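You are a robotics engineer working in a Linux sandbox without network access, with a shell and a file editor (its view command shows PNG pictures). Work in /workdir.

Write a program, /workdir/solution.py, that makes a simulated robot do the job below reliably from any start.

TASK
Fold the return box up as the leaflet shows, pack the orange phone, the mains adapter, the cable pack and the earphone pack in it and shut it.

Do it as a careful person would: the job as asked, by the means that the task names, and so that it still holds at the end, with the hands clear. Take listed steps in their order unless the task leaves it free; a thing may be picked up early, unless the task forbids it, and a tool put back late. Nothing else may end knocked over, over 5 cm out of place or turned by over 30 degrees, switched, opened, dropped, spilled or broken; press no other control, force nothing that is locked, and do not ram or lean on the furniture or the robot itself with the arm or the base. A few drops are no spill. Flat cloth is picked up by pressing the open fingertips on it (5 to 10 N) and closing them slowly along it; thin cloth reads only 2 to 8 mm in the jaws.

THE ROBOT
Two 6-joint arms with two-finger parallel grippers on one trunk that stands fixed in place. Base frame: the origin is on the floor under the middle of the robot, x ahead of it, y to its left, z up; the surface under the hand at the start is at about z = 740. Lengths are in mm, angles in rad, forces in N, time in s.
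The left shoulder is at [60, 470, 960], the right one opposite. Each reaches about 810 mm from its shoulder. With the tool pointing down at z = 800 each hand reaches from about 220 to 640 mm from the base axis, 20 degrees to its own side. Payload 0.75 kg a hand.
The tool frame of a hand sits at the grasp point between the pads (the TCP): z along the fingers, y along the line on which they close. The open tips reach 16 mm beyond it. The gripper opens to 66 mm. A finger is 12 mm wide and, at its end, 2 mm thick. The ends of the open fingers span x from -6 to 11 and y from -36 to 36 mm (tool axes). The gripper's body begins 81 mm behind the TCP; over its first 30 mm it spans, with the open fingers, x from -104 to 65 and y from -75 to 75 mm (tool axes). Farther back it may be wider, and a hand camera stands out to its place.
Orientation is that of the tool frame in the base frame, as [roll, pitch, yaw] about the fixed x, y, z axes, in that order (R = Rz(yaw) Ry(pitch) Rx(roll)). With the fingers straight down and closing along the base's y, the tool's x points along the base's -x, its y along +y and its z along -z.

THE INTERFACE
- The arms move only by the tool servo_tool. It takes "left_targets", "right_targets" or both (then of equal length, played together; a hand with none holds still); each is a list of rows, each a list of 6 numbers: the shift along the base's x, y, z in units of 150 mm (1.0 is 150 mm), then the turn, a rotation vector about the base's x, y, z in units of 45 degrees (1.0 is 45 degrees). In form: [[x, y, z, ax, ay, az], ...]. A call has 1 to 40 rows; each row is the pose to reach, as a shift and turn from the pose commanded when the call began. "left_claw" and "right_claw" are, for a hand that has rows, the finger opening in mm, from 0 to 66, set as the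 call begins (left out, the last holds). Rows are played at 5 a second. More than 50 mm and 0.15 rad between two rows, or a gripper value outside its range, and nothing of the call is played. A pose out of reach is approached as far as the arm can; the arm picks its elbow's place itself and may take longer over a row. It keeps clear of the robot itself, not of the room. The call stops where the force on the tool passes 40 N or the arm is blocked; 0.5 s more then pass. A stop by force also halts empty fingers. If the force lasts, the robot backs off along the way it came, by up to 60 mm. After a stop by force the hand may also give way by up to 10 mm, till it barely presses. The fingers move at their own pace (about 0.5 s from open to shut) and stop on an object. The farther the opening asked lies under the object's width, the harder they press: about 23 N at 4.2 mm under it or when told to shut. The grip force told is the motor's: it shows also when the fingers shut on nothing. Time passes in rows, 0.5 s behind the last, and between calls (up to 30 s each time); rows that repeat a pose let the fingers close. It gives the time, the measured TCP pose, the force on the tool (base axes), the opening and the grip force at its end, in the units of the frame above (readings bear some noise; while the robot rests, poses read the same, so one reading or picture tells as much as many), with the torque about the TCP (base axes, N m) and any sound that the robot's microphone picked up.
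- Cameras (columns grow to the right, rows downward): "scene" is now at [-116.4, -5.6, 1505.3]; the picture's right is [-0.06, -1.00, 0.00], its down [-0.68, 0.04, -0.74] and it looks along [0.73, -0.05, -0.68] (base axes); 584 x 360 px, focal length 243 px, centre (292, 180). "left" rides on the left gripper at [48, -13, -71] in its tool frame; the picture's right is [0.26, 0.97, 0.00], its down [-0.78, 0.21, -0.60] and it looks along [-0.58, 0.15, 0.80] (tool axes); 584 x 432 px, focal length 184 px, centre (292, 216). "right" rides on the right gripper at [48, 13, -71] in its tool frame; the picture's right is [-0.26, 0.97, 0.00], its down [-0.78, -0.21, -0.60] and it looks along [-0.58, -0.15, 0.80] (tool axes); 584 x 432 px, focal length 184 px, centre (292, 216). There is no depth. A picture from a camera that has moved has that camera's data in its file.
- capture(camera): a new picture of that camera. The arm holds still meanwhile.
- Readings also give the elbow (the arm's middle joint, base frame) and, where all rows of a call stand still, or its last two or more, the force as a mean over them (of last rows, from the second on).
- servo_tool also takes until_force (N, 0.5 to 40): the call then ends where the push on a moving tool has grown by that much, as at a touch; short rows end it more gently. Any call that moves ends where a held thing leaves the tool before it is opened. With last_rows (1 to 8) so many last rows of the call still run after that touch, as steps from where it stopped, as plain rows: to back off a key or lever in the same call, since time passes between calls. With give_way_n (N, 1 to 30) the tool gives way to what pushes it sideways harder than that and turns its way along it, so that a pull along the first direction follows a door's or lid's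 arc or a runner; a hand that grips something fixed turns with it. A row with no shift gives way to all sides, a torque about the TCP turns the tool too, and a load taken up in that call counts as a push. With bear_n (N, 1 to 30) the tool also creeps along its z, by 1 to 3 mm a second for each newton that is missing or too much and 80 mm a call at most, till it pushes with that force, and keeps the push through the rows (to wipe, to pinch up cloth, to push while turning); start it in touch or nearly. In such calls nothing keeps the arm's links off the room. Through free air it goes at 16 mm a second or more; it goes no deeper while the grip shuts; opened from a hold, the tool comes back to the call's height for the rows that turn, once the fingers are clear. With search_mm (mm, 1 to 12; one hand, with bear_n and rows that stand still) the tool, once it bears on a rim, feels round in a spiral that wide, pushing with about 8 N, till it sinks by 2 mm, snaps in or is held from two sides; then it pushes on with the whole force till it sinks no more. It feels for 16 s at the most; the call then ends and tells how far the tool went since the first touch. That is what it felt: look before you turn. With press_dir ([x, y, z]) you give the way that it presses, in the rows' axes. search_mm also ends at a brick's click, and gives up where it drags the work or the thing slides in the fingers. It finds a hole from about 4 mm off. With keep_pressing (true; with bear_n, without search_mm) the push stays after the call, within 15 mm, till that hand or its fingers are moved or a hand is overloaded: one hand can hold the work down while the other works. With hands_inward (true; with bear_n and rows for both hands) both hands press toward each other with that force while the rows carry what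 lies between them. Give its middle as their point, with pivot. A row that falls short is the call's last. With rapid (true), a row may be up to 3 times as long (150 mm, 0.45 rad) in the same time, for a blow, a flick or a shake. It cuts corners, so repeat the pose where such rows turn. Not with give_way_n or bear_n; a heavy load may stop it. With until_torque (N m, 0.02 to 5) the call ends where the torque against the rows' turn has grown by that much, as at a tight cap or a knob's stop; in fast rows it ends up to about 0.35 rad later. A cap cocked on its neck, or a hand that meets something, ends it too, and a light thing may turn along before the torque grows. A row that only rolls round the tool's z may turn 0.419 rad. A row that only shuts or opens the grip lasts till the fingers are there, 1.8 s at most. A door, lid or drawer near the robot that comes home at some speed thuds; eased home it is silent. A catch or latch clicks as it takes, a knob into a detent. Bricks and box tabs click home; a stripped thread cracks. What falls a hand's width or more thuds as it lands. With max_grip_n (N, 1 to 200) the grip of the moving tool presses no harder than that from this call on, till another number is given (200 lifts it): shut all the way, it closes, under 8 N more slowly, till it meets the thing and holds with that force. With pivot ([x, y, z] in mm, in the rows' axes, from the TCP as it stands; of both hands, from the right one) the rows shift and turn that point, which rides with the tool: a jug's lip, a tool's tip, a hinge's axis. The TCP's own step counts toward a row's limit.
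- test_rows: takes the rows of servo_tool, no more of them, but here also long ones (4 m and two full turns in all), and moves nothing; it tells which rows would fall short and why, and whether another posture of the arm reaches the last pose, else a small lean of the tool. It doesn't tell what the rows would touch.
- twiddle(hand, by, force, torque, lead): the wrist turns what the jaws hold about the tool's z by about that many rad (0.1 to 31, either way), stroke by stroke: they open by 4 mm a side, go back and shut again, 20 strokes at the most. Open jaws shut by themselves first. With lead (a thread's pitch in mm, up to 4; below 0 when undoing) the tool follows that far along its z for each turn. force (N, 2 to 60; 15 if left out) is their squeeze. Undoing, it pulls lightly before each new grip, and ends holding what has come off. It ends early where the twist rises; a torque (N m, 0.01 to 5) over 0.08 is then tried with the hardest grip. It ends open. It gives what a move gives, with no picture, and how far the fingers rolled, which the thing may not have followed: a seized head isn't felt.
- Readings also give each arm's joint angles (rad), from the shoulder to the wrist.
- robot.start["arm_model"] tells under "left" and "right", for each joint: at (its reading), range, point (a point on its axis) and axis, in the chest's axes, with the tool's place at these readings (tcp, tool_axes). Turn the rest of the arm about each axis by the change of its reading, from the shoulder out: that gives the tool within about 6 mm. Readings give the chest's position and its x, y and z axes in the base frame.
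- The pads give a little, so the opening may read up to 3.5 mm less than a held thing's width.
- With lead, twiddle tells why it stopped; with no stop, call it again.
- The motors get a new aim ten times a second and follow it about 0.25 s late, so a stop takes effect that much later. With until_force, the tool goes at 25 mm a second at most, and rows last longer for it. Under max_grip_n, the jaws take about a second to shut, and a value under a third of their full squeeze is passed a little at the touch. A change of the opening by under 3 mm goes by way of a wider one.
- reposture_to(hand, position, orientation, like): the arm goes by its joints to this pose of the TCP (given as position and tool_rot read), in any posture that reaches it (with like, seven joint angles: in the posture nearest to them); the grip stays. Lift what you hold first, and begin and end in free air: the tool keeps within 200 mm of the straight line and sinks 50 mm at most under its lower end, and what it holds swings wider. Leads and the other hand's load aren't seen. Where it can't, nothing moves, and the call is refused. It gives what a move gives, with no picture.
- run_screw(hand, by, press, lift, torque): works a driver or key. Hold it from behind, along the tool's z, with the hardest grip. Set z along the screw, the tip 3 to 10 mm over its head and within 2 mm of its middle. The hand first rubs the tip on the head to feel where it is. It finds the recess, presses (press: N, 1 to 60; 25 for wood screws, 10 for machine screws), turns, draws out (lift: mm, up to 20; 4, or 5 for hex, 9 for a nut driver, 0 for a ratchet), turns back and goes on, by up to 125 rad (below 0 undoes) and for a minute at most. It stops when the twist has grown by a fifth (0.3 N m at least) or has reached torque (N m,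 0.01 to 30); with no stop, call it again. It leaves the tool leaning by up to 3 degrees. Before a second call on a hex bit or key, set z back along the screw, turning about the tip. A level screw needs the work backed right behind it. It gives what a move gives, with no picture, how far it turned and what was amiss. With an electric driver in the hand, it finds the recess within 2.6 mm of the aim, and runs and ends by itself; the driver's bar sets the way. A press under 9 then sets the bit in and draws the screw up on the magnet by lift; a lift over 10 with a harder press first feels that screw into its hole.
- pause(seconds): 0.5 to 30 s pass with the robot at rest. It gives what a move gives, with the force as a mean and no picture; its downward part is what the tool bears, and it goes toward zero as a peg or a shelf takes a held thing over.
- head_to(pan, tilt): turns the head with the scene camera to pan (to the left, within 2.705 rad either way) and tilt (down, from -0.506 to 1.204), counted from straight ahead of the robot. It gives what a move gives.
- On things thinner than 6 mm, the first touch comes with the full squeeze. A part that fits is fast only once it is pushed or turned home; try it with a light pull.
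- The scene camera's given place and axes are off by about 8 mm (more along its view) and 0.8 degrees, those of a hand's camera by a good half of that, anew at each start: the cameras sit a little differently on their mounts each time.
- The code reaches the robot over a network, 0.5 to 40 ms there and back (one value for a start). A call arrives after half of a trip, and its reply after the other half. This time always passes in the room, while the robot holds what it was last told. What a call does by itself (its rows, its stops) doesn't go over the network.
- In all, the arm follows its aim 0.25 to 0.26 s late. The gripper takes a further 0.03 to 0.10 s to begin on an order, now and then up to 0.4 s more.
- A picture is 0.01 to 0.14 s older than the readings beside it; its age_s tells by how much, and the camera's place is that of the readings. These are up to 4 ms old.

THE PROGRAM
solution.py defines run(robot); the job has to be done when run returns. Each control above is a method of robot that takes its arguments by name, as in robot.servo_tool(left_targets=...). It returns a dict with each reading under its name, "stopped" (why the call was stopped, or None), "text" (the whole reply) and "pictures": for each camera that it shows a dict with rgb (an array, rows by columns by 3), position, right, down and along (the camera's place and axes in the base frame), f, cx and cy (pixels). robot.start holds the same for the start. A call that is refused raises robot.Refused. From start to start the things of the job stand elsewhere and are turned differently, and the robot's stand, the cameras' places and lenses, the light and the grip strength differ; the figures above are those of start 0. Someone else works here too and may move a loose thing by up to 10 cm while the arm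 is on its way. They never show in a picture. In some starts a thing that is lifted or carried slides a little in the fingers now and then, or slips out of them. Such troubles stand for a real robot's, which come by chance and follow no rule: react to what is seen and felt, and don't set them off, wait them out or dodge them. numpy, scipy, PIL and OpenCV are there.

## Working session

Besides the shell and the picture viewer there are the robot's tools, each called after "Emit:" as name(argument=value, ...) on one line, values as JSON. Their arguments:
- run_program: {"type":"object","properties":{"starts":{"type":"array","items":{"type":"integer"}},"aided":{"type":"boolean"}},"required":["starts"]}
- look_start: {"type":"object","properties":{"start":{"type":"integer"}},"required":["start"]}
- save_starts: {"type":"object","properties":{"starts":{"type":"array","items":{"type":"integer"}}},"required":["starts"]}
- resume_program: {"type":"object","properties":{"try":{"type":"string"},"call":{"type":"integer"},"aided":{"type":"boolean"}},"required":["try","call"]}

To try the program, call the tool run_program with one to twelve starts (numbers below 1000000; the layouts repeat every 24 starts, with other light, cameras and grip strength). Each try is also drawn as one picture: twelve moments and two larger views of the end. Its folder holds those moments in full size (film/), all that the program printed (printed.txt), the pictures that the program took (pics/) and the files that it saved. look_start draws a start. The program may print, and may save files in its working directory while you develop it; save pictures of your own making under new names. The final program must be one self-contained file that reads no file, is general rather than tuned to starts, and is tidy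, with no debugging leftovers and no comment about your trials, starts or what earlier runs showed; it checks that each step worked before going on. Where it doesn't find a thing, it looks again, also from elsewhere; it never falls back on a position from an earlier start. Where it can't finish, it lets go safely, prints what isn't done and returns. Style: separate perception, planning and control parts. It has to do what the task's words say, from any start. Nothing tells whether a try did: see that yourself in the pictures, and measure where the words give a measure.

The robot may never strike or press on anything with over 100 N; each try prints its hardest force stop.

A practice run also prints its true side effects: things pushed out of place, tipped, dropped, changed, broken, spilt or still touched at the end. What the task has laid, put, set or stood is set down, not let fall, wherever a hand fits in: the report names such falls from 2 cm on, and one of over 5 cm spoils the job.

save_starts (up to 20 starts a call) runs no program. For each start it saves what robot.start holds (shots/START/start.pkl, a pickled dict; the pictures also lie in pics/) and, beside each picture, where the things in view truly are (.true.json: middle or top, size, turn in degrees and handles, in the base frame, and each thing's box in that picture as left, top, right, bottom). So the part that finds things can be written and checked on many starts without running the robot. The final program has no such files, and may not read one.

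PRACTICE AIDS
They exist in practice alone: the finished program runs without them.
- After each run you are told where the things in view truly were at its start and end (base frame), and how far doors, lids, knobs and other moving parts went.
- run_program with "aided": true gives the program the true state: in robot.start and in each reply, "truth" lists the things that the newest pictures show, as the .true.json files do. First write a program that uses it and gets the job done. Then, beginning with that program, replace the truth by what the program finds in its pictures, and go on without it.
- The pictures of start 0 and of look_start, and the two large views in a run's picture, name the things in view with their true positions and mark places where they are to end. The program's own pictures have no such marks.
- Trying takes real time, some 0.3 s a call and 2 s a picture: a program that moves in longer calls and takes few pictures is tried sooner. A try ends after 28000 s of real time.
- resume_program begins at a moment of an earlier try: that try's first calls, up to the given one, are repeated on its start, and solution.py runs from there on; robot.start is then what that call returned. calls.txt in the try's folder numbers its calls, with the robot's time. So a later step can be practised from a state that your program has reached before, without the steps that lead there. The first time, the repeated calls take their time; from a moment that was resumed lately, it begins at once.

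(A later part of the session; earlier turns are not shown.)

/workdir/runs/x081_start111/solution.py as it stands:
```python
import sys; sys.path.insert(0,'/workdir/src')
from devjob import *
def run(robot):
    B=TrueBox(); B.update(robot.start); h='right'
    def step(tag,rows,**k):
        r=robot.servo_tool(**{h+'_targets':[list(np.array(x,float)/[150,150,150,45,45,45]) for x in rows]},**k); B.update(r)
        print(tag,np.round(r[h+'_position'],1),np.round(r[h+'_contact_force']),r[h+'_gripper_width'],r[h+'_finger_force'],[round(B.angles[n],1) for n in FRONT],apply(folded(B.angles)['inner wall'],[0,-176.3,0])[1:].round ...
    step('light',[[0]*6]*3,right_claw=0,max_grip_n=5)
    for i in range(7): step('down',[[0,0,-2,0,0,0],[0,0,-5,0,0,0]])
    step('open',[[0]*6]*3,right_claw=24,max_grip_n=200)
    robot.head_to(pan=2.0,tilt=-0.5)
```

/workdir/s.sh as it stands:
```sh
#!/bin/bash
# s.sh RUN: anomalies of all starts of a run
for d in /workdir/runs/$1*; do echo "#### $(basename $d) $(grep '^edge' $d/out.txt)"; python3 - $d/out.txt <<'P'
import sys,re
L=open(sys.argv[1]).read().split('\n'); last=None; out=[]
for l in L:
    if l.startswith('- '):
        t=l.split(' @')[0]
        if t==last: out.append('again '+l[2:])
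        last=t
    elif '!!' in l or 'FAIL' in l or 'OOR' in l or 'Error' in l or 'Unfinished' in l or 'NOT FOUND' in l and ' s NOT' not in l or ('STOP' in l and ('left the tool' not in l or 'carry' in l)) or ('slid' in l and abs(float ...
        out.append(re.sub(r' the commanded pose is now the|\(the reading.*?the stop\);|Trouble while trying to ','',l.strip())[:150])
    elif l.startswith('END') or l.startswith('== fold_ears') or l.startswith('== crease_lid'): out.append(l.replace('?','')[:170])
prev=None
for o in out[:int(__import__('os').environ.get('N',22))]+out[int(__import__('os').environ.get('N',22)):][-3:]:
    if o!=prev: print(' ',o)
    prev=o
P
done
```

Emit:
run_program(starts=[408,409,410,411,412,413,414,415,416,417,418,419], aided=true)

```text
start 408: the program ran to its end; ended at 1244 s after 826 calls; force stops 0; side effects: none; picture: runs/106_start408/film.png
truly, at the start (base frame, mm): return box middle [408.0, 26.0, 741.0], turned 165.0 degrees; orange phone middle [404.0, 377.0, 748.0], turned 114.0 degrees; return box inside top [408.0, 24.0, 743.0], turned 165.0 degrees; mains adapter middle [635.0, 276.0, 751.0], turned 11.0 degrees; cable pack middle [383.0, -351.0, 750.0], turned -24.0 degrees; earphone pack middle [629.0, -350.0, 749.0], turned 174.0 degrees; return box right front ear middle [314.0, 154.0, 741.0], turned to -0.0 degrees (shut 90.0, open 0.0); return box inner wall middle [447.0, 175.0, 741.0], turned to -0.0 degrees (shut 90.0, open 0.0); return box wall top middle [440.0, 149.0, 741.0], turned to -0.0 degrees (shut 90.0, open 0.0); return box front wall middle [433.0, 122.0, 741.0], turned to -0.0 degrees (shut 90.0, open 0.0); return box lid middle [359.0, -160.0, 741.0], turned to -0.0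 degrees (shut 90.0, open 0.0); return box right lid wing middle [249.0, -134.0, 741.0], turned to 0.0 degrees (shut 90.0, open 0.0); return box back wall middle [383.0, -70.0, 741.0], turned to -0.0 degrees (shut 90.0, open 0.0); return box lid flap middle [337.0, -246.0, 741.0], turned to 0.0 degrees (shut 90.0, open 0.0); return box right back ear middle [264.0, -38.0, 741.0], turned to 0.0 degrees (shut 90.0, open 0.0); return box right side middle [288.0, 57.0, 741.0], turned to 0.0 degrees (shut 90.0, open 0.0)
truly, at the end (base frame, mm): return box middle [384.0, 3.0, 741.0], turned -179.0 degrees; return box wall top middle [383.0, 74.0, 791.0], turned to 82.2 degrees (shut 90.0, open 0.0); return box front wall middle [383.0, 77.0, 766.0], turned to 89.5 degrees (shut 90.0, open 0.0); return box back wall middle [385.0, -72.0, 766.0], turned to 87.4 degrees (shut 90.0, open 0.0); return box inner wall middle [383.0, 70.0, 767.0], turned to 96.9 degrees (shut 90.0, open 0.0); return box lid flap middle [383.0, 65.0, 771.0], turned to 87.5 degrees (shut 90.0, open 0.0)
truly, parts that move: return box right front ear turns from 90 (shut) to 0 (open) degrees: -0 at the start, -27 to 146.8 on the way, 89.6 at the end; return box inner wall turns from 90 (shut) to 0 (open) degrees: -0 at the start, -0 to 102.4 on the way, 96.9 at the end; return box wall top turns from 90 (shut) to 0 (open) degrees: -0 at the start, -0 to 97.3 on the way, 82.2 at the end; return box front wall turns from 90 (shut) to 0 (open) degrees: -0 at the start, -0.1 to 92.7 on the way, 89.5 at the end; return box lid turns from 90 (shut) to 0 (open) degrees: -0 at the start, -0.7 to 92.1 on the way, 92.1 at the end; return box right lid wing turns from 90 (shut) to 0 (open) degrees: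 0 at the start, 0 to 172 on the way, 100.5 at the end; return box back wall turns from 90 (shut) to 0 (open) degrees: -0 at the start, -0.8 to 90.5 on the way, 87.4 at the end; return box lid flap turns from 90 (shut) to 0 (open) degrees: 0 at the start, 0 to 123.2 on the way, 87.5 at the end

start 409: the program ran to its end; ended at 1217 s after 776 calls; force stops 0; side effects: none; picture: runs/106_start409/film.png
truly, at the start (base frame, mm): return box middle [438.0, -87.0, 741.0], turned -173.0 degrees; orange phone middle [667.0, 241.0, 748.0], turned -141.0 degrees; return box inside top [438.0, -89.0, 743.0], turned -173.0 degrees; mains adapter middle [539.0, 178.0, 751.0], turned -147.0 degrees; cable pack middle [467.0, -457.0, 750.0], turned 149.0 degrees; earphone pack middle [649.0, -421.0, 749.0], turned -70.0 degrees; return box inner wall middle [418.0, 66.0, 741.0], turned to -0.0 degrees (shut 90.0, open 0.0); return box wall top middle [421.0, 39.0, 741.0], turned to -0.0 degrees (shut 90.0, open 0.0); return box right front ear middle [302.0, -4.0, 741.0], turned to -0.0 degrees (shut 90.0, open 0.0); return box front wall middle [425.0, 11.0, 741.0], turned to -0.0 degrees (shut 90.0, open 0.0); return box right back ear middle [328.0, -200.0, 741.0], turned to 0.0 degrees (shut 90.0, open 0.0); return box right lid wing middle [351.0, -295.0, 741.0], turned to 0.0 degrees (shut 90.0, open 0.0); return box right side middle [315.0, -103.0, 741.0], turned to 0.0 degrees (shut 90.0, open 0.0); return box back wall middle [450.0, -185.0, 741.0], turned to -0.0 degrees (shut 90.0, open 0.0); return box lid middle [463.0, -277.0, 741.0], turned to 0.0 degrees (shut 90.0, open 0.0); return box left front ear middle [547.0, 28.0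, 741.0], turned to -0.0 degrees (shut 90.0, open 0.0)
truly, at the end (base frame, mm): return box middle [373.0, 0.0, 741.0], turned -179.0 degrees; return box wall top middle [372.0, 71.0, 791.0], turned to 84.8 degrees (shut 90.0, open 0.0); return box back wall middle [374.0, -75.0, 766.0], turned to 87.6 degrees (shut 90.0, open 0.0); return box front wall middle [372.0, 75.0, 766.0], turned to 89.4 degrees (shut 90.0, open 0.0)
truly, parts that move: return box inner wall turns from 90 (shut) to 0 (open) degrees: -0 at the start, -0 to 104.4 on the way, 94.3 at the end; return box wall top turns from 90 (shut) to 0 (open) degrees: -0 at the start, -0 to 97 on the way, 84.8 at the end; return box right front ear turns from 90 (shut) to 0 (open) degrees: -0 at the start, -27.9 to 148.2 on the way, 89.6 at the end; return box front wall turns from 90 (shut) to 0 (open) degrees: -0 at the start, -0.1 to 91.1 on the way, 89.4 at the end; return box right back ear turns from 90 (shut) to 0 (open) degrees: 0 at the start, -27.9 to 154.4 on the way, 89.4 at the end; return box right lid wing turns from 90 (shut) to 0 (open) degrees: 0 at the start, 0 to 172 on the way, 100.1 at the end; return box right side turns from 90 (shut) to 0 (open) degrees: 0 at the start, 0 to 146.8 on the way, 89.6 at the end; return box back wall turns from 90 (shut) to 0 (open) degrees: -0 at the start, -0.6 to 90.5 on the way, 87.6 at the end

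start 410: the program ran to its end; ended at 1147 s after 728 calls; force stops 0; side effects: none; picture: runs/106_start410/film.png
truly, at the start (base frame, mm): return box middle [424.0, -20.0, 741.0], turned 157.0 degrees; orange phone middle [545.0, 337.0, 748.0], turned 39.0 degrees; return box inside top [424.0, -21.0, 743.0], turned 157.0 degrees; mains adapter middle [375.0, 270.0, 751.0], turned 134.0 degrees; cable pack middle [552.0, -274.0, 750.0], turned -57.0 degrees; earphone pack middle [559.0, -388.0, 749.0], turned 101.0 degrees; return box lid middle [350.0, -197.0, 741.0], turned to 0.0 degrees (shut 90.0, open 0.0); return box back wall middle [386.0, -111.0, 741.0], turned to -0.0 degrees (shut 90.0, open 0.0); return box right front ear middle [349.0, 120.0, 741.0], turned to -0.0 degrees (shut 90.0, open 0.0); return box left lid wing middle [454.0, -244.0, 741.0], turned to 0.0 degrees (shut 90.0, open 0.0); return box right side middle [310.0, 28.0, 741.0], turned to 0.0 degrees (shut 90.0, open 0.0); return box lid flap middle [316.0, -279.0, 741.0], turned to 0.0 degrees (shut 90.0, open 0.0); return box left back ear middle [501.0, -158.0, 741.0], turned to 0.0 degrees (shut 90.0, open 0.0); return box right lid wing middle [245.0, -157.0, 741.0], turned to 0.0 degrees (shut 90.0, open 0.0); return box front wall middle [462.0, 71.0, 741.0], turned to -0.0 degrees (shut 90.0, open 0.0); return box right back ear middle [273.0, -63.0, 741.0], turned to 0.0 degrees (shut 90.0, open 0.0)
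truly, at the end (base frame, mm): return box middle [375.0, -2.0, 741.0], turned -180.0 degrees; return box wall top middle [374.0, 69.0, 791.0], turned to 82.5 degrees (shut 90.0, open 0.0); return box front wall middle [374.0, 73.0, 766.0], turned to 89.5 degrees (shut 90.0, open 0.0); return box back wall middle [376.0, -76.0, 766.0], turned to 89.3 degrees (shut 90.0, open 0.0); return box inner wall middle [374.0, 66.0, 767.0], turned to 96.6 degrees (shut 90.0, open 0.0)
truly, parts that move: return box lid turns from 90 (shut) to 0 (open) degrees: 0 at the start, -0.3 to 92.5 on the way, 92.5 at the end; return box back wall turns from 90 (shut) to 0 (open) degrees: -0 at the start, -0.9 to 90.5 on the way, 89.3 at the end; return box right front ear turns from 90 (shut) to 0 (open) degrees: -0 at the start, -26 to 147.6 on the way, 89.6 at the end; return box left lid wing turns from 90 (shut) to 0 (open) degrees: 0 at the start, 0 to 172 on the way, 100 at the end; return box right side turns from 90 (shut) to 0 (open) degrees: 0 at the start, 0 to 145.6 on the way, 89.4 at the end; return box lid flap turns from 90 (shut) to 0 (open) degrees: 0 at the start, 0 to 121.7 on the way, 87.6 at the end; return box left back ear turns from 90 (shut) to 0 (open) degrees: 0 at the start, -26.2 to 156.3 on the way, 89.5 at the end; return box right lid wing turns from 90 (shut) to 0 (open) degrees: 0 at the start, 0 to 172 on the way, 100 at the end

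start 411: the program ran to its end; ended at 1190 s after 763 calls; force stops 0; side effects: none; picture: runs/106_start411/film.png
truly, at the start (base frame, mm): return box middle [344.0, -84.0, 741.0], turned -160.0 degrees; orange phone middle [356.0, 212.0, 748.0], turned -154.0 degrees; return box inside top [345.0, -86.0, 743.0], turned -160.0 degrees; mains adapter middle [561.0, 155.0, 751.0], turned -75.0 degrees; cable pack middle [587.0, -398.0, 750.0], turned 88.0 degrees; earphone pack middle [478.0, -459.0, 749.0], turned -9.0 degrees; return box front wall middle [311.0, 9.0, 741.0], turned to -0.0 degrees (shut 90.0, open 0.0); return box wall top middle [302.0, 35.0, 741.0], turned to -0.0 degrees (shut 90.0, open 0.0); return box lid flap middle [439.0, -349.0, 741.0], turned to 0.0 degrees (shut 90.0, open 0.0); return box inner wall middle [293.0, 61.0, 741.0], turned to -0.0 degrees (shut 90.0, open 0.0); return box left front ear middle [427.0, 52.0, 741.0], turned to -0.0 degrees (shut 90.0, open 0.0); return box lid middle [409.0, -265.0, 741.0], turned to -0.0 degrees (shut 90.0, open 0.0); return box left lid wing middle [516.0, -230.0, 741.0], turned to 0.0 degrees (shut 90.0, open 0.0); return box left side middle [461.0, -42.0, 741.0], turned to 0.0 degrees (shut 90.0, open 0.0); return box right lid wing middle [303.0, -306.0, 741.0], turned to 0.0 degrees (shut 90.0, open 0.0); return box back wall middle [378.0, -177.0, 741.0], turned to -0.0 degrees (shut 90.0, open 0.0)
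truly, at the end (base frame, mm): return box middle [369.0, -2.0, 741.0], turned -179.0 degrees; return box wall top middle [368.0, 69.0, 791.0], turned to 83.1 degrees (shut 90.0, open 0.0); return box front wall middle [368.0, 73.0, 766.0], turned to 89.5 degrees (shut 90.0, open 0.0); return box back wall middle [370.0, -77.0, 766.0], turned to 87.5 degrees (shut 90.0, open 0.0); return box inner wall middle [368.0, 65.0, 767.0], turned to 96.0 degrees (shut 90.0, open 0.0)
truly, parts that move: return box front wall turns from 90 (shut) to 0 (open) degrees: -0 at the start, -0.1 to 90.9 on the way, 89.5 at the end; return box wall top turns from 90 (shut) to 0 (open) degrees: -0 at the start, -0 to 97.3 on the way, 83.1 at the end; return box lid flap turns from 90 (shut) to 0 (open) degrees: 0 at the start, 0 to 123.5 on the way, 86.2 at the end; return box inner wall turns from 90 (shut) to 0 (open) degrees: -0 at the start, -0 to 109.1 on the way, 96 at the end; return box left front ear turns from 90 (shut) to 0 (open) degrees: -0 at the start, -28.1 to 150.4 on the way, 89.6 at the end; return box lid turns from 90 (shut) to 0 (open) degrees: -0 at the start, -0.5 to 93.6 on the way, 93.5 at the end; return box left lid wing turns from 90 (shut) to 0 (open) degrees: 0 at the start, 0 to 172 on the way, 100.1 at the end; return box left side turns from 90 (shut) to 0 (open) degrees: 0 at the start, 0 to 147 on the way, 89.5 at the end

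start 412: the program ran to its end; ended at 1161 s after 740 calls; force stops 0; side effects: none; picture: runs/106_start412/film.png
truly, at the start (base frame, mm): return box middle [424.0, -19.0, 741.0], turned 152.0 degrees; orange phone middle [578.0, 271.0, 748.0], turned -153.0 degrees; return box inside top [423.0, -21.0, 743.0], turned 152.0 degrees; mains adapter middle [377.0, 378.0, 751.0], turned 133.0 degrees; cable pack middle [654.0, -306.0, 750.0], turned -124.0 degrees; earphone pack middle [296.0, -370.0, 749.0], turned 92.0 degrees; return box right front ear middle [362.0, 127.0, 741.0], turned to -0.0 degrees (shut 90.0, open 0.0); return box right side middle [315.0, 39.0, 741.0], turned to 0.0 degrees (shut 90.0, open 0.0); return box front wall middle [471.0, 68.0, 741.0], turned to -0.0 degrees (shut 90.0, open 0.0); return box wall top middle [484.0, 92.0, 741.0], turned to -0.0 degrees (shut 90.0, open 0.0); return box inner wall middle [497.0, 117.0, 741.0], turned to -0.0 degrees (shut 90.0, open 0.0); return box right back ear middle [269.0, -48.0, 741.0], turned to 0.0 degrees (shut 90.0, open 0.0); return box right lid wing middle [232.0, -138.0, 741.0], turned to 0.0 degrees (shut 90.0, open 0.0); return box lid middle [333.0, -189.0, 741.0], turned to -0.0 degrees (shut 90.0, open 0.0); return box back wall middle [377.0, -106.0, 741.0], turned to -0.0 degrees (shut 90.0, open 0.0); return box lid flap middle [291.0, -267.0, 741.0], turned to 0.0 degrees (shut 90.0, open 0.0)
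truly, at the end (base frame, mm): return box middle [380.0, 13.0, 741.0], turned -179.0 degrees; return box wall top middle [378.0, 84.0, 791.0], turned to 84.0 degrees (shut 90.0, open 0.0); return box front wall middle [378.0, 87.0, 766.0], turned to 89.4 degrees (shut 90.0, open 0.0); return box inner wall middle [378.0, 80.0, 767.0], turned to 95.1 degrees (shut 90.0, open 0.0); return box back wall middle [381.0, -62.0, 766.0], turned to 87.6 degrees (shut 90.0, open 0.0)
truly, parts that move: return box right front ear turns from 90 (shut) to 0 (open) degrees: -0 at the start, -28 to 149 on the way, 89.6 at the end; return box right side turns from 90 (shut) to 0 (open) degrees: 0 at the start, 0 to 146.9 on the way, 89.5 at the end; return box front wall turns from 90 (shut) to 0 (open) degrees: -0 at the start, -0.1 to 91.2 on the way, 89.4 at the end; return box wall top turns from 90 (shut) to 0 (open) degrees: -0 at the start, -0 to 96.3 on the way, 84 at the end; return box inner wall turns from 90 (shut) to 0 (open) degrees: -0 at the start, -0 to 101.1 on the way, 95.1 at the end; return box right back ear turns from 90 (shut) to 0 (open) degrees: 0 at the start, -28 to 154.6 on the way, 89.6 at the end; return box right lid wing turns from 90 (shut) to 0 (open) degrees: 0 at the start, 0 to 172 on the way, 100.1 at the end; return box lid turns from 90 (shut) to 0 (open) degrees: -0 at the start, -0.7 to 94 on the way, 94 at the end

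start 413: the program ran to its end; ended at 1126 s after 716 calls; force stops 0; side effects: none; picture: runs/106_start413/film.png
truly, at the start (base frame, mm): return box middle [401.0, -59.0, 741.0], turned 153.0 degrees; orange phone middle [586.0, 188.0, 748.0], turned 176.0 degrees; return box inside top [400.0, -60.0, 743.0], turned 153.0 degrees; mains adapter middle [451.0, 285.0, 751.0], turned -139.0 degrees; cable pack middle [618.0, -329.0, 750.0], turned 174.0 degrees; earphone pack middle [430.0, -397.0, 749.0], turned 14.0 degrees; return box lid middle [313.0, -230.0, 741.0], turned to -0.0 degrees (shut 90.0, open 0.0); return box left lid wing middle [413.0, -284.0, 741.0], turned to 0.0 degrees (shut 90.0, open 0.0); return box lid flap middle [273.0, -309.0, 741.0], turned to 0.0 degrees (shut 90.0, open 0.0); return box back wall middle [356.0, -147.0, 741.0], turned to -0.0 degrees (shut 90.0, open 0.0); return box right front ear middle [336.0, 86.0, 741.0], turned to -0.0 degrees (shut 90.0, open 0.0); return box right side middle [290.0, -3.0, 741.0], turned to 0.0 degrees (shut 90.0, open 0.0); return box left back ear middle [466.0, -202.0, 741.0], turned to 0.0 degrees (shut 90.0, open 0.0); return box right lid wing middle [211.0, -181.0, 741.0], turned to 0.0 degrees (shut 90.0, open 0.0); return box right back ear middle [246.0, -90.0, 741.0], turned to 0.0 degrees (shut 90.0, open 0.0); return box front wall middle [445.0, 29.0, 741.0], turned to -0.0 degrees (shut 90.0, open 0.0)
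truly, at the end (base frame, mm): return box middle [372.0, -1.0, 741.0], turned -179.0 degrees; return box wall top middle [371.0, 70.0, 791.0], turned to 84.6 degrees (shut 90.0, open 0.0); return box back wall middle [373.0, -76.0, 766.0], turned to 87.4 degrees (shut 90.0, open 0.0); return box front wall middle [371.0, 74.0, 766.0], turned to 89.4 degrees (shut 90.0, open 0.0); return box lid flap middle [371.0, 62.0, 772.0], turned to 87.6 degrees (shut 90.0, open 0.0)
truly, parts that move: return box lid turns from 90 (shut) to 0 (open) degrees: -0 at the start, -0.5 to 92.5 on the way, 92 at the end; return box left lid wing turns from 90 (shut) to 0 (open) degrees: 0 at the start, 0 to 172 on the way, 100.2 at the end; return box lid flap turns from 90 (shut) to 0 (open) degrees: 0 at the start, 0 to 132.1 on the way, 87.6 at the end; return box back wall turns from 90 (shut) to 0 (open) degrees: -0 at the start, -0.6 to 90.5 on the way, 87.4 at the end; return box right front ear turns from 90 (shut) to 0 (open) degrees: -0 at the start, -25.8 to 146.6 on the way, 89.6 at the end; return box right side turns from 90 (shut) to 0 (open) degrees: 0 at the start, 0 to 145.6 on the way, 89.5 at the end; return box left back ear turns from 90 (shut) to 0 (open) degrees: 0 at the start, -23.1 to 156.8 on the way, 89.4 at the end; return box right lid wing turns from 90 (shut) to 0 (open) degrees: 0 at the start, 0 to 172 on the way, 100.1 at the end

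start 414: the program ran to its end; ended at 1171 s after 754 calls; force stops 0; side effects: none; picture: runs/106_start414/film.png
truly, at the start (base frame, mm): return box middle [398.0, -26.0, 741.0], turned 178.0 degrees; orange phone middle [581.0, 311.0, 748.0], turned 4.0 degrees; return box inside top [398.0, -28.0, 743.0], turned 178.0 degrees; mains adapter middle [299.0, 193.0, 751.0], turned 176.0 degrees; cable pack middle [422.0, -422.0, 750.0], turned 96.0 degrees; earphone pack middle [636.0, -383.0, 749.0], turned -23.0 degrees; return box inner wall middle [403.0, 128.0, 741.0], turned to -0.0 degrees (shut 90.0, open 0.0); return box wall top middle [402.0, 101.0, 741.0], turned to -0.0 degrees (shut 90.0, open 0.0); return box front wall middle [401.0, 73.0, 741.0], turned to -0.0 degrees (shut 90.0, open 0.0); return box lid flap middle [390.0, -307.0, 741.0], turned to 0.0 degrees (shut 90.0, open 0.0); return box right front ear middle [278.0, 78.0, 741.0], turned to -0.0 degrees (shut 90.0, open 0.0); return box lid middle [392.0, -218.0, 741.0], turned to 0.0 degrees (shut 90.0, open 0.0); return box left lid wing middle [505.0, -225.0, 741.0], turned to 0.0 degrees (shut 90.0, open 0.0); return box left front ear middle [525.0, 70.0, 741.0], turned to -0.0 degrees (shut 90.0, open 0.0); return box right side middle [275.0, -22.0, 741.0], turned to 0.0 degrees (shut 90.0, open 0.0); return box back wall middle [395.0, -125.0, 741.0], turned to -0.0 degrees (shut 90.0, open 0.0)
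truly, at the end (base frame, mm): return box middle [374.0, 15.0, 741.0], turned -179.0 degrees; return box wall top middle [372.0, 86.0, 791.0], turned to 84.5 degrees (shut 90.0, open 0.0); return box front wall middle [372.0, 90.0, 766.0], turned to 89.4 degrees (shut 90.0, open 0.0); return box inner wall middle [372.0, 83.0, 767.0], turned to 94.6 degrees (shut 90.0, open 0.0); return box lid flap middle [372.0, 78.0, 771.0], turned to 87.4 degrees (shut 90.0, open 0.0); return box back wall middle [376.0, -60.0, 766.0], turned to 87.4 degrees (shut 90.0, open 0.0)
truly, parts that move: return box inner wall turns from 90 (shut) to 0 (open) degrees: -0 at the start, -0 to 101.5 on the way, 94.6 at the end; return box wall top turns from 90 (shut) to 0 (open) degrees: -0 at the start, -0 to 97.3 on the way, 84.5 at the end; return box front wall turns from 90 (shut) to 0 (open) degrees: -0 at the start, -0.1 to 92.6 on the way, 89.4 at the end; return box lid flap turns from 90 (shut) to 0 (open) degrees: 0 at the start, 0 to 122.3 on the way, 87.4 at the end; return box right front ear turns from 90 (shut) to 0 (open) degrees: -0 at the start, -26.1 to 148.5 on the way, 89.6 at the end; return box lid turns from 90 (shut) to 0 (open) degrees: 0 at the start, -0.7 to 92.2 on the way, 92.2 at the end; return box left lid wing turns from 90 (shut) to 0 (open) degrees: 0 at the start, 0 to 172 on the way, 100.3 at the end; return box left front ear turns from 90 (shut) to 0 (open) degrees: -0 at the start, -24.5 to 150.5 on the way, 89.6 at the end

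start 415: the program ran to its end; ended at 1225 s after 779 calls; force stops 0; side effects: none; picture: runs/106_start415/film.png
truly, at the start (base frame, mm): return box middle [410.0, -88.0, 741.0], turned -159.0 degrees; orange phone middle [437.0, 151.0, 748.0], turned 80.0 degrees; return box inside top [411.0, -89.0, 743.0], turned -159.0 degrees; mains adapter middle [334.0, 254.0, 751.0], turned -54.0 degrees; cable pack middle [516.0, -447.0, 750.0], turned 45.0 degrees; earphone pack middle [283.0, -415.0, 749.0], turned 114.0 degrees; return box right lid wing middle [374.0, -311.0, 741.0], turned to 0.0 degrees (shut 90.0, open 0.0); return box right back ear middle [330.0, -224.0, 741.0], turned to 0.0 degrees (shut 90.0, open 0.0); return box lid middle [479.0, -268.0, 741.0], turned to 0.0 degrees (shut 90.0, open 0.0); return box back wall middle [445.0, -180.0, 741.0], turned to -0.0 degrees (shut 90.0, open 0.0); return box lid flap middle [510.0, -351.0, 741.0], turned to 0.0 degrees (shut 90.0, open 0.0); return box right side middle [295.0, -132.0, 741.0], turned to 0.0 degrees (shut 90.0, open 0.0); return box inner wall middle [356.0, 56.0, 741.0], turned to -0.0 degrees (shut 90.0, open 0.0); return box wall top middle [365.0, 31.0, 741.0], turned to -0.0 degrees (shut 90.0, open 0.0); return box right front ear middle [259.0, -38.0, 741.0], turned to -0.0 degrees (shut 90.0, open 0.0); return box front wall middle [375.0, 4.0, 741.0], turned to -0.0 degrees (shut 90.0, open 0.0)
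truly, at the end (base frame, mm): return box middle [381.0, 0.0, 741.0], turned -179.0 degrees; return box wall top middle [380.0, 71.0, 791.0], turned to 78.5 degrees (shut 90.0, open 0.0); return box front wall middle [380.0, 75.0, 766.0], turned to 89.5 degrees (shut 90.0, open 0.0); return box back wall middle [383.0, -74.0, 766.0], turned to 88.8 degrees (shut 90.0, open 0.0); return box inner wall middle [380.0, 68.0, 768.0], turned to 100.5 degrees (shut 90.0, open 0.0)
truly, parts that move: return box right lid wing turns from 90 (shut) to 0 (open) degrees: 0 at the start, 0 to 172 on the way, 99.9 at the end; return box right back ear turns from 90 (shut) to 0 (open) degrees: 0 at the start, -22 to 154.6 on the way, 89.5 at the end; return box lid turns from 90 (shut) to 0 (open) degrees: 0 at the start, -0.6 to 93.7 on the way, 93.7 at the end; return box back wall turns from 90 (shut) to 0 (open) degrees: -0 at the start, -0.6 to 90.5 on the way, 88.8 at the end; return box lid flap turns from 90 (shut) to 0 (open) degrees: 0 at the start, 0 to 122 on the way, 86.3 at the end; return box right side turns from 90 (shut) to 0 (open) degrees: 0 at the start, 0 to 144.2 on the way, 89.6 at the end; return box inner wall turns from 90 (shut) to 0 (open) degrees: -0 at the start, -0 to 109.6 on the way, 100.5 at the end; return box wall top turns from 90 (shut) to 0 (open) degrees: -0 at the start, -0 to 89 on the way, 78.5 at the end

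start 416: the program ran to its end; ended at 995 s after 672 calls; force stops 0; side effects: none; picture: runs/106_start416/film.png
truly, at the start (base frame, mm): return box middle [416.0, -26.0, 741.0], turned 156.0 degrees; orange phone middle [483.0, 309.0, 748.0], turned 153.0 degrees; return box inside top [416.0, -28.0, 743.0], turned 156.0 degrees; mains adapter middle [345.0, 265.0, 751.0], turned -108.0 degrees; cable pack middle [506.0, -360.0, 750.0], turned -95.0 degrees; earphone pack middle [560.0, -199.0, 749.0], turned 89.0 degrees; return box back wall middle [377.0, -117.0, 741.0], turned to -0.0 degrees (shut 90.0, open 0.0); return box lid middle [339.0, -202.0, 741.0], turned to -0.0 degrees (shut 90.0, open 0.0); return box right back ear middle [264.0, -66.0, 741.0], turned to 0.0 degrees (shut 90.0, open 0.0); return box right lid wing middle [234.0, -159.0, 741.0], turned to 0.0 degrees (shut 90.0, open 0.0); return box right front ear middle [344.0, 115.0, 741.0], turned to -0.0 degrees (shut 90.0, open 0.0); return box right side middle [303.0, 24.0, 741.0], turned to 0.0 degrees (shut 90.0, open 0.0); return box inner wall middle [479.0, 115.0, 741.0], turned to -0.0 degrees (shut 90.0, open 0.0); return box left back ear middle [490.0, -166.0, 741.0], turned to 0.0 degrees (shut 90.0, open 0.0); return box wall top middle [468.0, 90.0, 741.0], turned to -0.0 degrees (shut 90.0, open 0.0); return box left lid wing middle [441.0, -250.0, 741.0], turned to 0.0 degrees (shut 90.0, open 0.0)
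truly, at the end (base frame, mm): return box middle [389.0, -5.0, 741.0], turned -180.0 degrees; orange phone middle [483.0, 309.0, 748.0], turned 153.0 degrees; return box inside top [389.0, -6.0, 743.0], turned -180.0 degrees; mains adapter middle [320.0, 287.0, 751.0], turned -63.0 degrees; cable pack middle [506.0, -360.0, 750.0], turned -95.0 degrees; earphone pack middle [615.0, -280.0, 749.0], turned 90.0 degrees; return box lid flap middle [390.0, -284.0, 749.0], turned to 22.9 degrees (shut 90.0, open 0.0); return box right lid wing middle [299.0, -201.0, 760.0], turned to 100.7 degrees (shut 90.0, open 0.0); return box lid middle [390.0, -197.0, 742.0], turned to 0.0 degrees (shut 90.0, open 0.0); return box left lid wing middle [481.0, -200.0, 760.0], turned to 100.3 degrees (shut 90.0, open 0.0); return box back wall middle [389.0, -104.0, 741.0], turned to -0.0 degrees (shut 90.0, open 0.0); return box wall top middle [389.0, 66.0, 791.0], turned to 82.3 degrees (shut 90.0, open 0.0); return box right back ear middle [317.0, -77.0, 767.0], turned to 88.5 degrees (shut 90.0, open 0.0); return box front wall middle [389.0, 70.0, 766.0], turned to 89.5 degrees (shut 90.0, open 0.0); return box inner wall middle [389.0, 62.0, 767.0], turned to 96.7 degrees (shut 90.0, open 0.0); return box left back ear middle [461.0, -75.0, 767.0], turned to 90.3 degrees (shut 90.0, open 0.0)
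truly, parts that move: return box back wall turns from 90 (shut) to 0 (open) degrees: -0 at the start, -0.8 to 2.8 on the way, -0 at the end; return box lid turns from 90 (shut) to 0 (open) degrees: -0 at the start, -0.1 to 0.4 on the way, 0 at the end; return box right back ear turns from 90 (shut) to 0 (open) degrees: 0 at the start, -25.8 to 154.5 on the way, 88.5 at the end; return box right lid wing turns from 90 (shut) to 0 (open) degrees: 0 at the start, 0 to 172 on the way, 100.7 at the end; return box right front ear turns from 90 (shut) to 0 (open) degrees: -0 at the start, -25.9 to 146.8 on the way, 89.6 at the end; return box right side turns from 90 (shut) to 0 (open) degrees: 0 at the start, 0 to 145.6 on the way, 88.9 at the end; return box inner wall turns from 90 (shut) to 0 (open) degrees: -0 at the start, -0 to 108.7 on the way, 96.7 at the end; return box left back ear turns from 90 (shut) to 0 (open) degrees: 0 at the start, -27.9 to 157.7 on the way, 90.3 at the end

start 417: the program ran to its end; ended at 1339 s after 877 calls; force stops 0; side effects: none; picture: runs/106_start417/film.png
truly, at the start (base frame, mm): return box middle [463.0, -104.0, 741.0], turned 2.0 degrees; orange phone middle [497.0, 301.0, 748.0], turned 38.0 degrees; return box inside top [463.0, -103.0, 743.0], turned 2.0 degrees; mains adapter middle [315.0, 342.0, 751.0], turned 132.0 degrees; cable pack middle [650.0, -376.0, 750.0], turned 33.0 degrees; earphone pack middle [321.0, -376.0, 749.0], turned -45.0 degrees; return box wall top middle [468.0, -231.0, 741.0], turned to -0.0 degrees (shut 90.0, open 0.0); return box inner wall middle [469.0, -258.0, 741.0], turned to -0.0 degrees (shut 90.0, open 0.0); return box front wall middle [467.0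, -203.0, 741.0], turned to -0.0 degrees (shut 90.0, open 0.0); return box left front ear middle [343.0, -209.0, 741.0], turned to -0.0 degrees (shut 90.0, open 0.0); return box left side middle [340.0, -109.0, 741.0], turned to 0.0 degrees (shut 90.0, open 0.0); return box left lid wing middle [343.0, 87.0, 741.0], turned to 0.0 degrees (shut 90.0, open 0.0); return box right front ear middle [590.0, -200.0, 741.0], turned to -0.0 degrees (shut 90.0, open 0.0); return box left back ear middle [336.0, -11.0, 741.0], turned to 0.0 degrees (shut 90.0, open 0.0); return box lid middle [456.0, 88.0, 741.0], turned to 0.0 degrees (shut 90.0, open 0.0); return box lid flap middle [453.0, 177.0, 741.0], turned to 0.0 degrees (shut 90.0, open 0.0)
truly, at the end (base frame, mm): return box middle [374.0, -14.0, 741.0], turned -1.0 degrees; orange phone middle [404.0, -29.0, 751.0], turned 89.0 degrees; return box inside top [374.0, -12.0, 743.0], turned -1.0 degrees; mains adapter middle [318.0, -35.0, 754.0], turned 89.0 degrees; cable pack middle [413.0, 30.0, 753.0], turned 173.0 degrees; earphone pack middle [334.0, 26.0, 752.0], turned 179.0 degrees; return box wall top middle [373.0, -85.0, 791.0], turned to 84.2 degrees (shut 90.0, open 0.0); return box front wall middle [373.0, -88.0, 766.0], turned to 89.4 degrees (shut 90.0, open 0.0); return box left front ear middle [303.0, -84.0, 766.0], turned to 89.6 degrees (shut 90.0, open 0.0); return box inner wall middle [373.0, -81.0, 767.0], turned to 94.9 degrees (shut 90.0, open 0.0); return box back wall middle [374.0, 60.0, 766.0], turned to 90.0 degrees (shut 90.0, open 0.0); return box left back ear middle [303.0, 58.0, 766.0], turned to 89.6 degrees (shut 90.0, open 0.0); return box right back ear middle [446.0,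 56.0, 766.0], turned to 89.7 degrees (shut 90.0, open 0.0)
truly, parts that move: return box wall top turns from 90 (shut) to 0 (open) degrees: -0 at the start, -0 to 97.3 on the way, 84.2 at the end; return box inner wall turns from 90 (shut) to 0 (open) degrees: -0 at the start, -0 to 104.6 on the way, 94.9 at the end; return box front wall turns from 90 (shut) to 0 (open) degrees: -0 at the start, -0.1 to 91.1 on the way, 89.4 at the end; return box left front ear turns from 90 (shut) to 0 (open) degrees: -0 at the start, -27.9 to 146.8 on the way, 89.6 at the end; return box left side turns from 90 (shut) to 0 (open) degrees: 0 at the start, 0 to 146.4 on the way, 89.4 at the end; return box left lid wing turns from 90 (shut) to 0 (open) degrees: 0 at the start, 0 to 172 on the way, 100.6 at the end; return box right front ear turns from 90 (shut) to 0 (open) degrees: -0 at the start, -24.2 to 150.2 on the way, 89.6 at the end; return box left back ear turns from 90 (shut) to 0 (open) degrees: 0 at the start, -27.9 to 155.7 on the way, 89.6 at the end

start 418: the program ran to its end; ended at 1110 s after 710 calls; force stops 1, the hardest at 40 N; side effects: none; picture: runs/106_start418/film.png
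truly, at the start (base frame, mm): return box middle [421.0, -56.0, 741.0], turned 148.0 degrees; orange phone middle [400.0, 316.0, 748.0], turned -131.0 degrees; return box inside top [421.0, -57.0, 743.0], turned 148.0 degrees; mains adapter middle [358.0, 210.0, 751.0], turned 126.0 degrees; cable pack middle [611.0, -362.0, 750.0], turned 70.0 degrees; earphone pack middle [437.0, -399.0, 749.0], turned 167.0 degrees; return box right front ear middle [370.0, 95.0, 741.0], turned to -0.0 degrees (shut 90.0, open 0.0); return box right side middle [317.0, 10.0, 741.0], turned to 0.0 degrees (shut 90.0, open 0.0); return box front wall middle [474.0, 28.0, 741.0], turned to -0.0 degrees (shut 90.0, open 0.0); return box wall top middle [489.0, 52.0, 741.0], turned to -0.0 degrees (shut 90.0, open 0.0); return box inner wall middle [504.0, 75.0, 741.0], turned to -0.0 degrees (shut 90.0, open 0.0); return box right back ear middle [265.0, -73.0, 741.0], turned to 0.0 degrees (shut 90.0, open 0.0); return box lid middle [319.0, -218.0, 741.0], turned to -0.0 degrees (shut 90.0, open 0.0); return box back wall middle [369.0, -139.0, 741.0], turned to -0.0 degrees (shut 90.0, open 0.0); return box right lid wing middle [222.0, -160.0, 741.0], turned to 0.0 degrees (shut 90.0, open 0.0); return box lid flap middle [271.0, -293.0, 741.0], turned to 0.0 degrees (shut 90.0, open 0.0)
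truly, at the end (base frame, mm): return box middle [376.0, 8.0, 741.0], turned -178.0 degrees; return box wall top middle [373.0, 79.0, 791.0], turned to 83.2 degrees (shut 90.0, open 0.0); return box front wall middle [373.0, 82.0, 766.0], turned to 89.4 degrees (shut 90.0, open 0.0); return box back wall middle [378.0, -67.0, 766.0], turned to 87.5 degrees (shut 90.0, open 0.0); return box inner wall middle [373.0, 75.0, 767.0], turned to 95.9 degrees (shut 90.0, open 0.0); return box lid flap middle [374.0, 71.0, 768.0], turned to 86.4 degrees (shut 90.0, open 0.0)
truly, parts that move: return box right front ear turns from 90 (shut) to 0 (open) degrees: -0 at the start, -27.2 to 146.9 on the way, 89.6 at the end; return box right side turns from 90 (shut) to 0 (open) degrees: 0 at the start, 0 to 146.1 on the way, 89.5 at the end; return box front wall turns from 90 (shut) to 0 (open) degrees: -0 at the start, -0.1 to 91 on the way, 89.4 at the end; return box wall top turns from 90 (shut) to 0 (open) degrees: -0 at the start, -0 to 97.9 on the way, 83.2 at the end; return box inner wall turns from 90 (shut) to 0 (open) degrees: -0 at the start, -0 to 109.1 on the way, 95.9 at the end; return box right back ear turns from 90 (shut) to 0 (open) degrees: 0 at the start, -27.1 to 154.3 on the way, 89.4 at the end; return box lid turns from 90 (shut) to 0 (open) degrees: -0 at the start, -0.5 to 93.3 on the way, 93.3 at the end; return box back wall turns from 90 (shut) to 0 (open) degrees: -0 at the start, -0.6 to 90.5 on the way, 87.5 at the end

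start 419: the program ran to its end; ended at 1178 s after 760 calls; force stops 0; side effects: none; picture: runs/106_start419/film.png
truly, at the start (base frame, mm): return box middle [390.0, 17.0, 741.0], turned 173.0 degrees; orange phone middle [579.0, 305.0, 748.0], turned -56.0 degrees; return box inside top [390.0, 15.0, 743.0], turned 173.0 degrees; mains adapter middle [341.0, 317.0, 751.0], turned 19.0 degrees; cable pack middle [651.0, -335.0, 750.0], turned -58.0 degrees; earphone pack middle [342.0, -376.0, 749.0], turned 55.0 degrees; return box inner wall middle [408.0, 170.0, 741.0], turned to -0.0 degrees (shut 90.0, open 0.0); return box wall top middle [405.0, 142.0, 741.0], turned to -0.0 degrees (shut 90.0, open 0.0); return box front wall middle [401.0, 115.0, 741.0], turned to -0.0 degrees (shut 90.0, open 0.0); return box back wall middle [378.0, -82.0, 741.0], turned to -0.0 degrees (shut 90.0, open 0.0); return box right front ear middle [279.0, 130.0, 741.0], turned to -0.0 degrees (shut 90.0, open 0.0); return box lid middle [368.0, -174.0, 741.0], turned to -0.0 degrees (shut 90.0, open 0.0); return box right lid wing middle [255.0, -164.0, 741.0], turned to 0.0 degrees (shut 90.0, open 0.0); return box right back ear middle [256.0, -67.0, 741.0], turned to 0.0 degrees (shut 90.0, open 0.0); return box left front ear middle [524.0, 102.0, 741.0], turned to -0.0 degrees (shut 90.0, open 0.0); return box lid flap middle [357.0, -263.0, 741.0], turned to 0.0 degrees (shut 90.0, open 0.0)
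truly, at the end (base frame, mm): return box middle [388.0, 0.0, 741.0], turned -179.0 degrees; return box wall top middle [386.0, 71.0, 791.0], turned to 83.1 degrees (shut 90.0, open 0.0); return box front wall middle [386.0, 74.0, 766.0], turned to 89.4 degrees (shut 90.0, open 0.0); return box back wall middle [390.0, -75.0, 766.0], turned to 87.5 degrees (shut 90.0, open 0.0); return box inner wall middle [386.0, 67.0, 767.0], turned to 96.0 degrees (shut 90.0, open 0.0); return box lid flap middle [386.0, 63.0, 770.0], turned to 87.0 degrees (shut 90.0, open 0.0)
truly, parts that move: return box inner wall turns from 90 (shut) to 0 (open) degrees: -0 at the start, -0 to 109.5 on the way, 96 at the end; return box wall top turns from 90 (shut) to 0 (open) degrees: -0 at the start, -0 to 97.2 on the way, 83.1 at the end; return box front wall turns from 90 (shut) to 0 (open) degrees: -0 at the start, -0.1 to 91.3 on the way, 89.4 at the end; return box back wall turns from 90 (shut) to 0 (open) degrees: -0 at the start, -0.6 to 90.5 on the way, 87.5 at the end; return box right front ear turns from 90 (shut) to 0 (open) degrees: -0 at the start, -24.6 to 149 on the way, 89.6 at the end; return box lid turns from 90 (shut) to 0 (open) degrees: -0 at the start, -0.6 to 92.6 on the way, 92.6 at the end; return box right lid wing turns from 90 (shut) to 0 (open) degrees: 0 at the start, 0 to 172 on the way, 100.2 at the end; return box right back ear turns from 90 (shut) to 0 (open) degrees: 0 at the start, -24.6 to 155.6 on the way, 89.4 at the end
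```

```bash
cd /workdir && cp fallback_104.py solution.py; N=10 ./s.sh 106; grep "lid gap" runs/106_*/out.txt
```

```text
#### 106_start408 edge 244 home 410.0 lid 402.0
  == fold_ears call 297 clock 442 [427 -3 176.9] NS85 NFE84 NBE90 FS84 FFE86 FBE91
  == crease_lid call 588 clock 850 [407 132 182.1] FW90 WT83 IW96 flap68 NS89 NFE90 NBE89 nw101 FS89 FFE90 FBE91 fw101
  again pack the mains adapter @715
  !723 STOP stopped in row 8 (left hand): the held thing left the tool;  carry>move
  !! pack the mains adapter: stopped in row 8 (left hand): the held thing left the tool; measured one
  again pack the mains adapter @731
  again pack the mains adapter @746
  END [384 3 180.8] FW90 WT82 IW97 BW87 lid92 flap88 NS89 NFE90 NBE89 nw100 FS89 FFE90 FBE89 fw100
  END ora[ 27. -16.  10.] mai[-56. -21.  12.] cab[43. 43. 12.] ear[-38.  38.  10.]
#### 106_start409 edge 252 home 418.0 lid 406.0
  == fold_ears call 252 clock 394 [429 -13 178.7] NS85 NFE85 NBE89 FS85 FFE88 FBE90
  == crease_lid call 535 clock 799 [408 124 182.3] FW89 WT87 IW93 flap70 NS89 NFE90 NBE89 nw101 FS89 FFE90 FBE90 fw100
  again pack the earphone pack @610
  again pack the orange phone @661
  again shut the box @758
  END [373 0 180.8] FW89 WT85 IW94 BW88 lid94 flap86 NS90 NFE90 NBE89 nw100 FS90 FFE90 FBE89 fw100
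  END ora[ 28. -20.  10.] mai[-57. -21.  12.] cab[43. 44. 12.] ear[-43.  38.  10.]
#### 106_start410 edge 251 home 418.0 lid 404.0
  again make room for the blank @42
  item cable r NOT FOUND
  item cable r NOT FOUND [0.58]
  !! make room for the blank: the cable pack is not where it was
  == fold_ears call 259 clock 406 [428 -7 177.7] NS85 NFE85 NBE90 FS85 FFE87 FBE90
  == crease_lid call 521 clock 790 [403 120 180.8] FW89 WT84 IW95 flap69 NS89 NFE90 NBE90 nw101 FS89 FFE90 FBE90 fw101
  again pack the cable pack @613
  END [375 -2 180.7] FW90 WT82 IW97 BW89 lid92 flap88 NS89 NFE90 NBE90 nw100 FS89 FFE90 FBE90 fw100
  END ora[ 28. -17.  10.] mai[-53. -19.  12.] cab[45. 43. 12.] ear[-38.  42.  10.]
#### 106_start411 edge 225 home 402.0 lid 402.0
  again make room for the blank @42
  == fold_ears call 268 clock 419 [406 -5 181.3] NS85 NFE86 NBE90 FS85 FFE87 FBE91
  == crease_lid call 554 clock 825 [399 124 180.5] FW89 WT84 IW96 flap68 NS89 NFE90 NBE89 nw101 FS89 FFE90 FBE91 fw101
  again shut the box @745
  END [369 -2 180.8] FW90 WT83 IW96 BW88 lid94 flap86 NS90 NFE90 NBE89 nw100 FS90 FFE90 FBE89 fw100
  END ora[ 28. -17.  10.] mai[-57. -20.  12.] cab[42. 42. 12.] ear[-39.  37.  10.]
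#### 106_start412 edge 242 home 408.0 lid 402.0
  == fold_ears call 236 clock 374 [429 -14 174.3] NS85 NFE85 NBE89 FS84 FFE87 FBE90
  == crease_lid call 533 clock 805 [404 127 182.0] FW89 WT84 IW95 flap67 NS89 NFE90 NBE89 nw101 FS89 FFE90 FBE90 fw100
  again pack the cable pack @624
  END [380 13 181.2] FW89 WT84 IW95 BW88 lid94 flap86 NS90 NFE90 NBE90 nw100 FS90 FFE90 FBE90 fw100
  END ora[ 27. -18.  10.] mai[-53. -20.  12.] cab[40. 41. 12.] ear[-43.  36.  10.]
#### 106_start413 edge 249 home 416.0 lid 402.0
  item orang l NOT FOUND
  item orang l NOT FOUND [0.57, 0.5]
  !! make room for the blank: the orange phone is not where it was
  == fold_ears call 246 clock 391 [432 -7 175.3] NS84 NFE84 NBE90 FS84 FFE85 FBE91
  == crease_lid call 508 clock 776 [406 130 180.7] FW89 WT87 IW92 flap70 NS89 NFE90 NBE89 nw100 FS89 FFE90 FBE90 fw101
  again pack the orange phone @617
  END [372 -1 180.8] FW89 WT85 IW94 BW87 lid92 flap88 NS90 NFE90 NBE89 nw100 FS90 FFE90 FBE89 fw100
  END ora[ 28. -17.  10.] mai[-57. -22.  12.] cab[45. 45. 12.] ear[-37.  39.  10.]
#### 106_start414 edge 220 home 402.0 lid 402.0
  == fold_ears call 273 clock 420 [408 3 177.1] NS84 NFE85 NBE90 FS84 FFE87 FBE90
  == crease_lid call 556 clock 834 [399 133 181.6] FW89 WT84 IW96 flap70 NS89 NFE90 NBE90 nw101 FS89 FFE90 FBE90 fw101
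  item orang l NOT FOUND
  END [374 15 181.5] FW89 WT84 IW95 BW87 lid92 flap87 NS89 NFE90 NBE89 nw101 FS89 FFE90 FBE89 fw100
  END ora[ 25. -17.  10.] mai[-56. -19.  12.] cab[38. 43. 12.] ear[-41.  39.  10.]
#### 106_start415 edge 213 home 402.0 lid 402.0
  again make room for the blank @42
  item mains l NOT FOUND
  == fold_ears call 297 clock 470 [416 -5 180.3] NS84 NFE85 NBE89 FS84 FFE85 FBE91
  == crease_lid call 586 clock 891 [405 130 183.5] FW90 WT81 IW98 flap67 NS89 NFE90 NBE89 nw100 FS89 FFE90 FBE91 fw100
  END [381 0 181.1] FW90 WT78 IW100 BW89 lid94 flap86 NS90 NFE90 NBE90 nw100 FS90 FFE90 FBE90 fw100
  END ora[ 28. -16.  10.] mai[-55. -24.  12.] cab[46. 44. 12.] ear[-36.  36.  10.]
#### 106_start416 edge 245 home 412.0 lid 402.0
  again make room for the blank @42
  == fold_ears call 286 clock 437 [423 1 177.3] NS84 NFE84 NBE89 FS85 FFE88 FBE91
  == crease_lid call 553 clock 818 [407 132 181.7] FW89 WT83 IW96 flap68 NS89 NFE90 NBE89 nw101 FS89 FFE90 FBE91 fw100
  !! raise the back wall: the lid does not lift
  again raise the back wall @590
  !! raise the back wall: the lid does not lift
  again raise the back wall @617
  !! raise the back wall: the lid does not lift
  again raise the back wall @644
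  !! raise the back wall: the lid does not lift
  job.Unfinished: could not raise the back wall
  END [389 -5 180.2] FW90 WT82 IW97 flap23 NS89 NFE90 NBE88 nw101 FS89 FFE90 FBE90 fw100
  END ora[ -95. -314.    6.] mai[  68. -292.   10.] cab[-116.  355.    8.] ear[-225.  276.    8.]
#### 106_start417 edge 256 home 436.0 lid 410.0
  !! fold up the far side: a finger came down on something
  again fold up the far side @163
  == fold_ears call 347 clock 517 [433 3 0.8] NS85 NFE85 NBE90 FS84 FFE87 FBE91
  == crease_lid call 615 clock 901 [412 -127 359.4] FW89 WT83 IW96 flap70 NS89 NFE90 NBE90 nw101 FS89 FFE90 FBE90 fw101
  again pack the cable pack @729
  again shut the box @859
  END [374 -14 359.5] FW89 WT84 IW95 BW90 lid92 flap88 NS89 NFE90 NBE90 nw101 FS89 FFE90 FBE90 fw100
  END ora[-30. -15.  10.] mai[ 55. -22.  12.] cab[-39.  44.  12.] ear[40. 40. 10.]
#### 106_start418 edge 249 home 416.0 lid 402.0
  == fold_ears call 253 clock 397 [432 5 175.1] NS85 NFE85 NBE89 FS84 FFE87 FBE91
  !348 STOP stopped in row 1 (left hand): the force on the tool passed its limit at 40 N (the readings fold_front>seat_tabs
  !! lock the front wall: stopped in row 1 (left hand): the force on the tool passed its limit at 40 N  measured one
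  == crease_lid call 517 clock 782 [406 131 181.6] FW90 WT82 IW97 flap68 NS89 NFE90 NBE89 nw101 FS89 FFE90 FBE91 fw99
  END [376 8 182.0] FW89 WT83 IW96 BW88 lid93 flap86 NS90 NFE90 NBE89 nw100 FS90 FFE90 FBE89 fw98
  END ora[ 28. -17.  10.] mai[-52. -21.  12.] cab[41. 45. 12.] ear[-43.  38.  10.]
#### 106_start419 edge 244 home 410.0 lid 402.0
  == fold_ears call 256 clock 395 [424 -5 178.1] NS84 NFE86 NBE90 FS84 FFE85 FBE91
  == crease_lid call 538 clock 802 [411 129 181.2] FW89 WT85 IW94 flap69 NS89 NFE90 NBE90 nw101 FS89 FFE90 FBE90 fw100
  again pack the cable pack @629
  END [388 0 181.5] FW89 WT83 IW96 BW88 lid93 flap87 NS89 NFE90 NBE89 nw100 FS89 FFE90 FBE89 fw100
  END ora[ 25. -19.  10.] mai[-58. -20.  12.] cab[38. 45. 12.] ear[-42.  40.  10.]
runs/106_start408/out.txt:    lid gap 0.3 true 0.5 True
runs/106_start409/out.txt:    lid gap 0.8 true 0.8 True
runs/106_start409/out.txt:    lid gap -0.1 true -1.7 True
runs/106_start410/out.txt:    lid gap 0.1 true -1.8 True
runs/106_start411/out.txt:    lid gap 0.6 true 0.9 True
runs/106_start411/out.txt:    lid gap -0.1 true -1.0 True
runs/106_start412/out.txt:    lid gap 0.0 true -1.6 True
runs/106_start413/out.txt:    lid gap 0.4 true 0.6 True
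runs/106_start414/out.txt:    lid gap 0.6 true 0.4 True
runs/106_start415/out.txt:    lid gap -0.1 true -2.5 True
runs/106_start417/out.txt:    lid gap 0.6 true 0.0 True
runs/106_start417/out.txt:    lid gap 1.0 true -2.1 True
runs/106_start418/out.txt:    lid gap 0.0 true -0.8 True
runs/106_start419/out.txt:    lid gap -0.1 true -0.1 True
```

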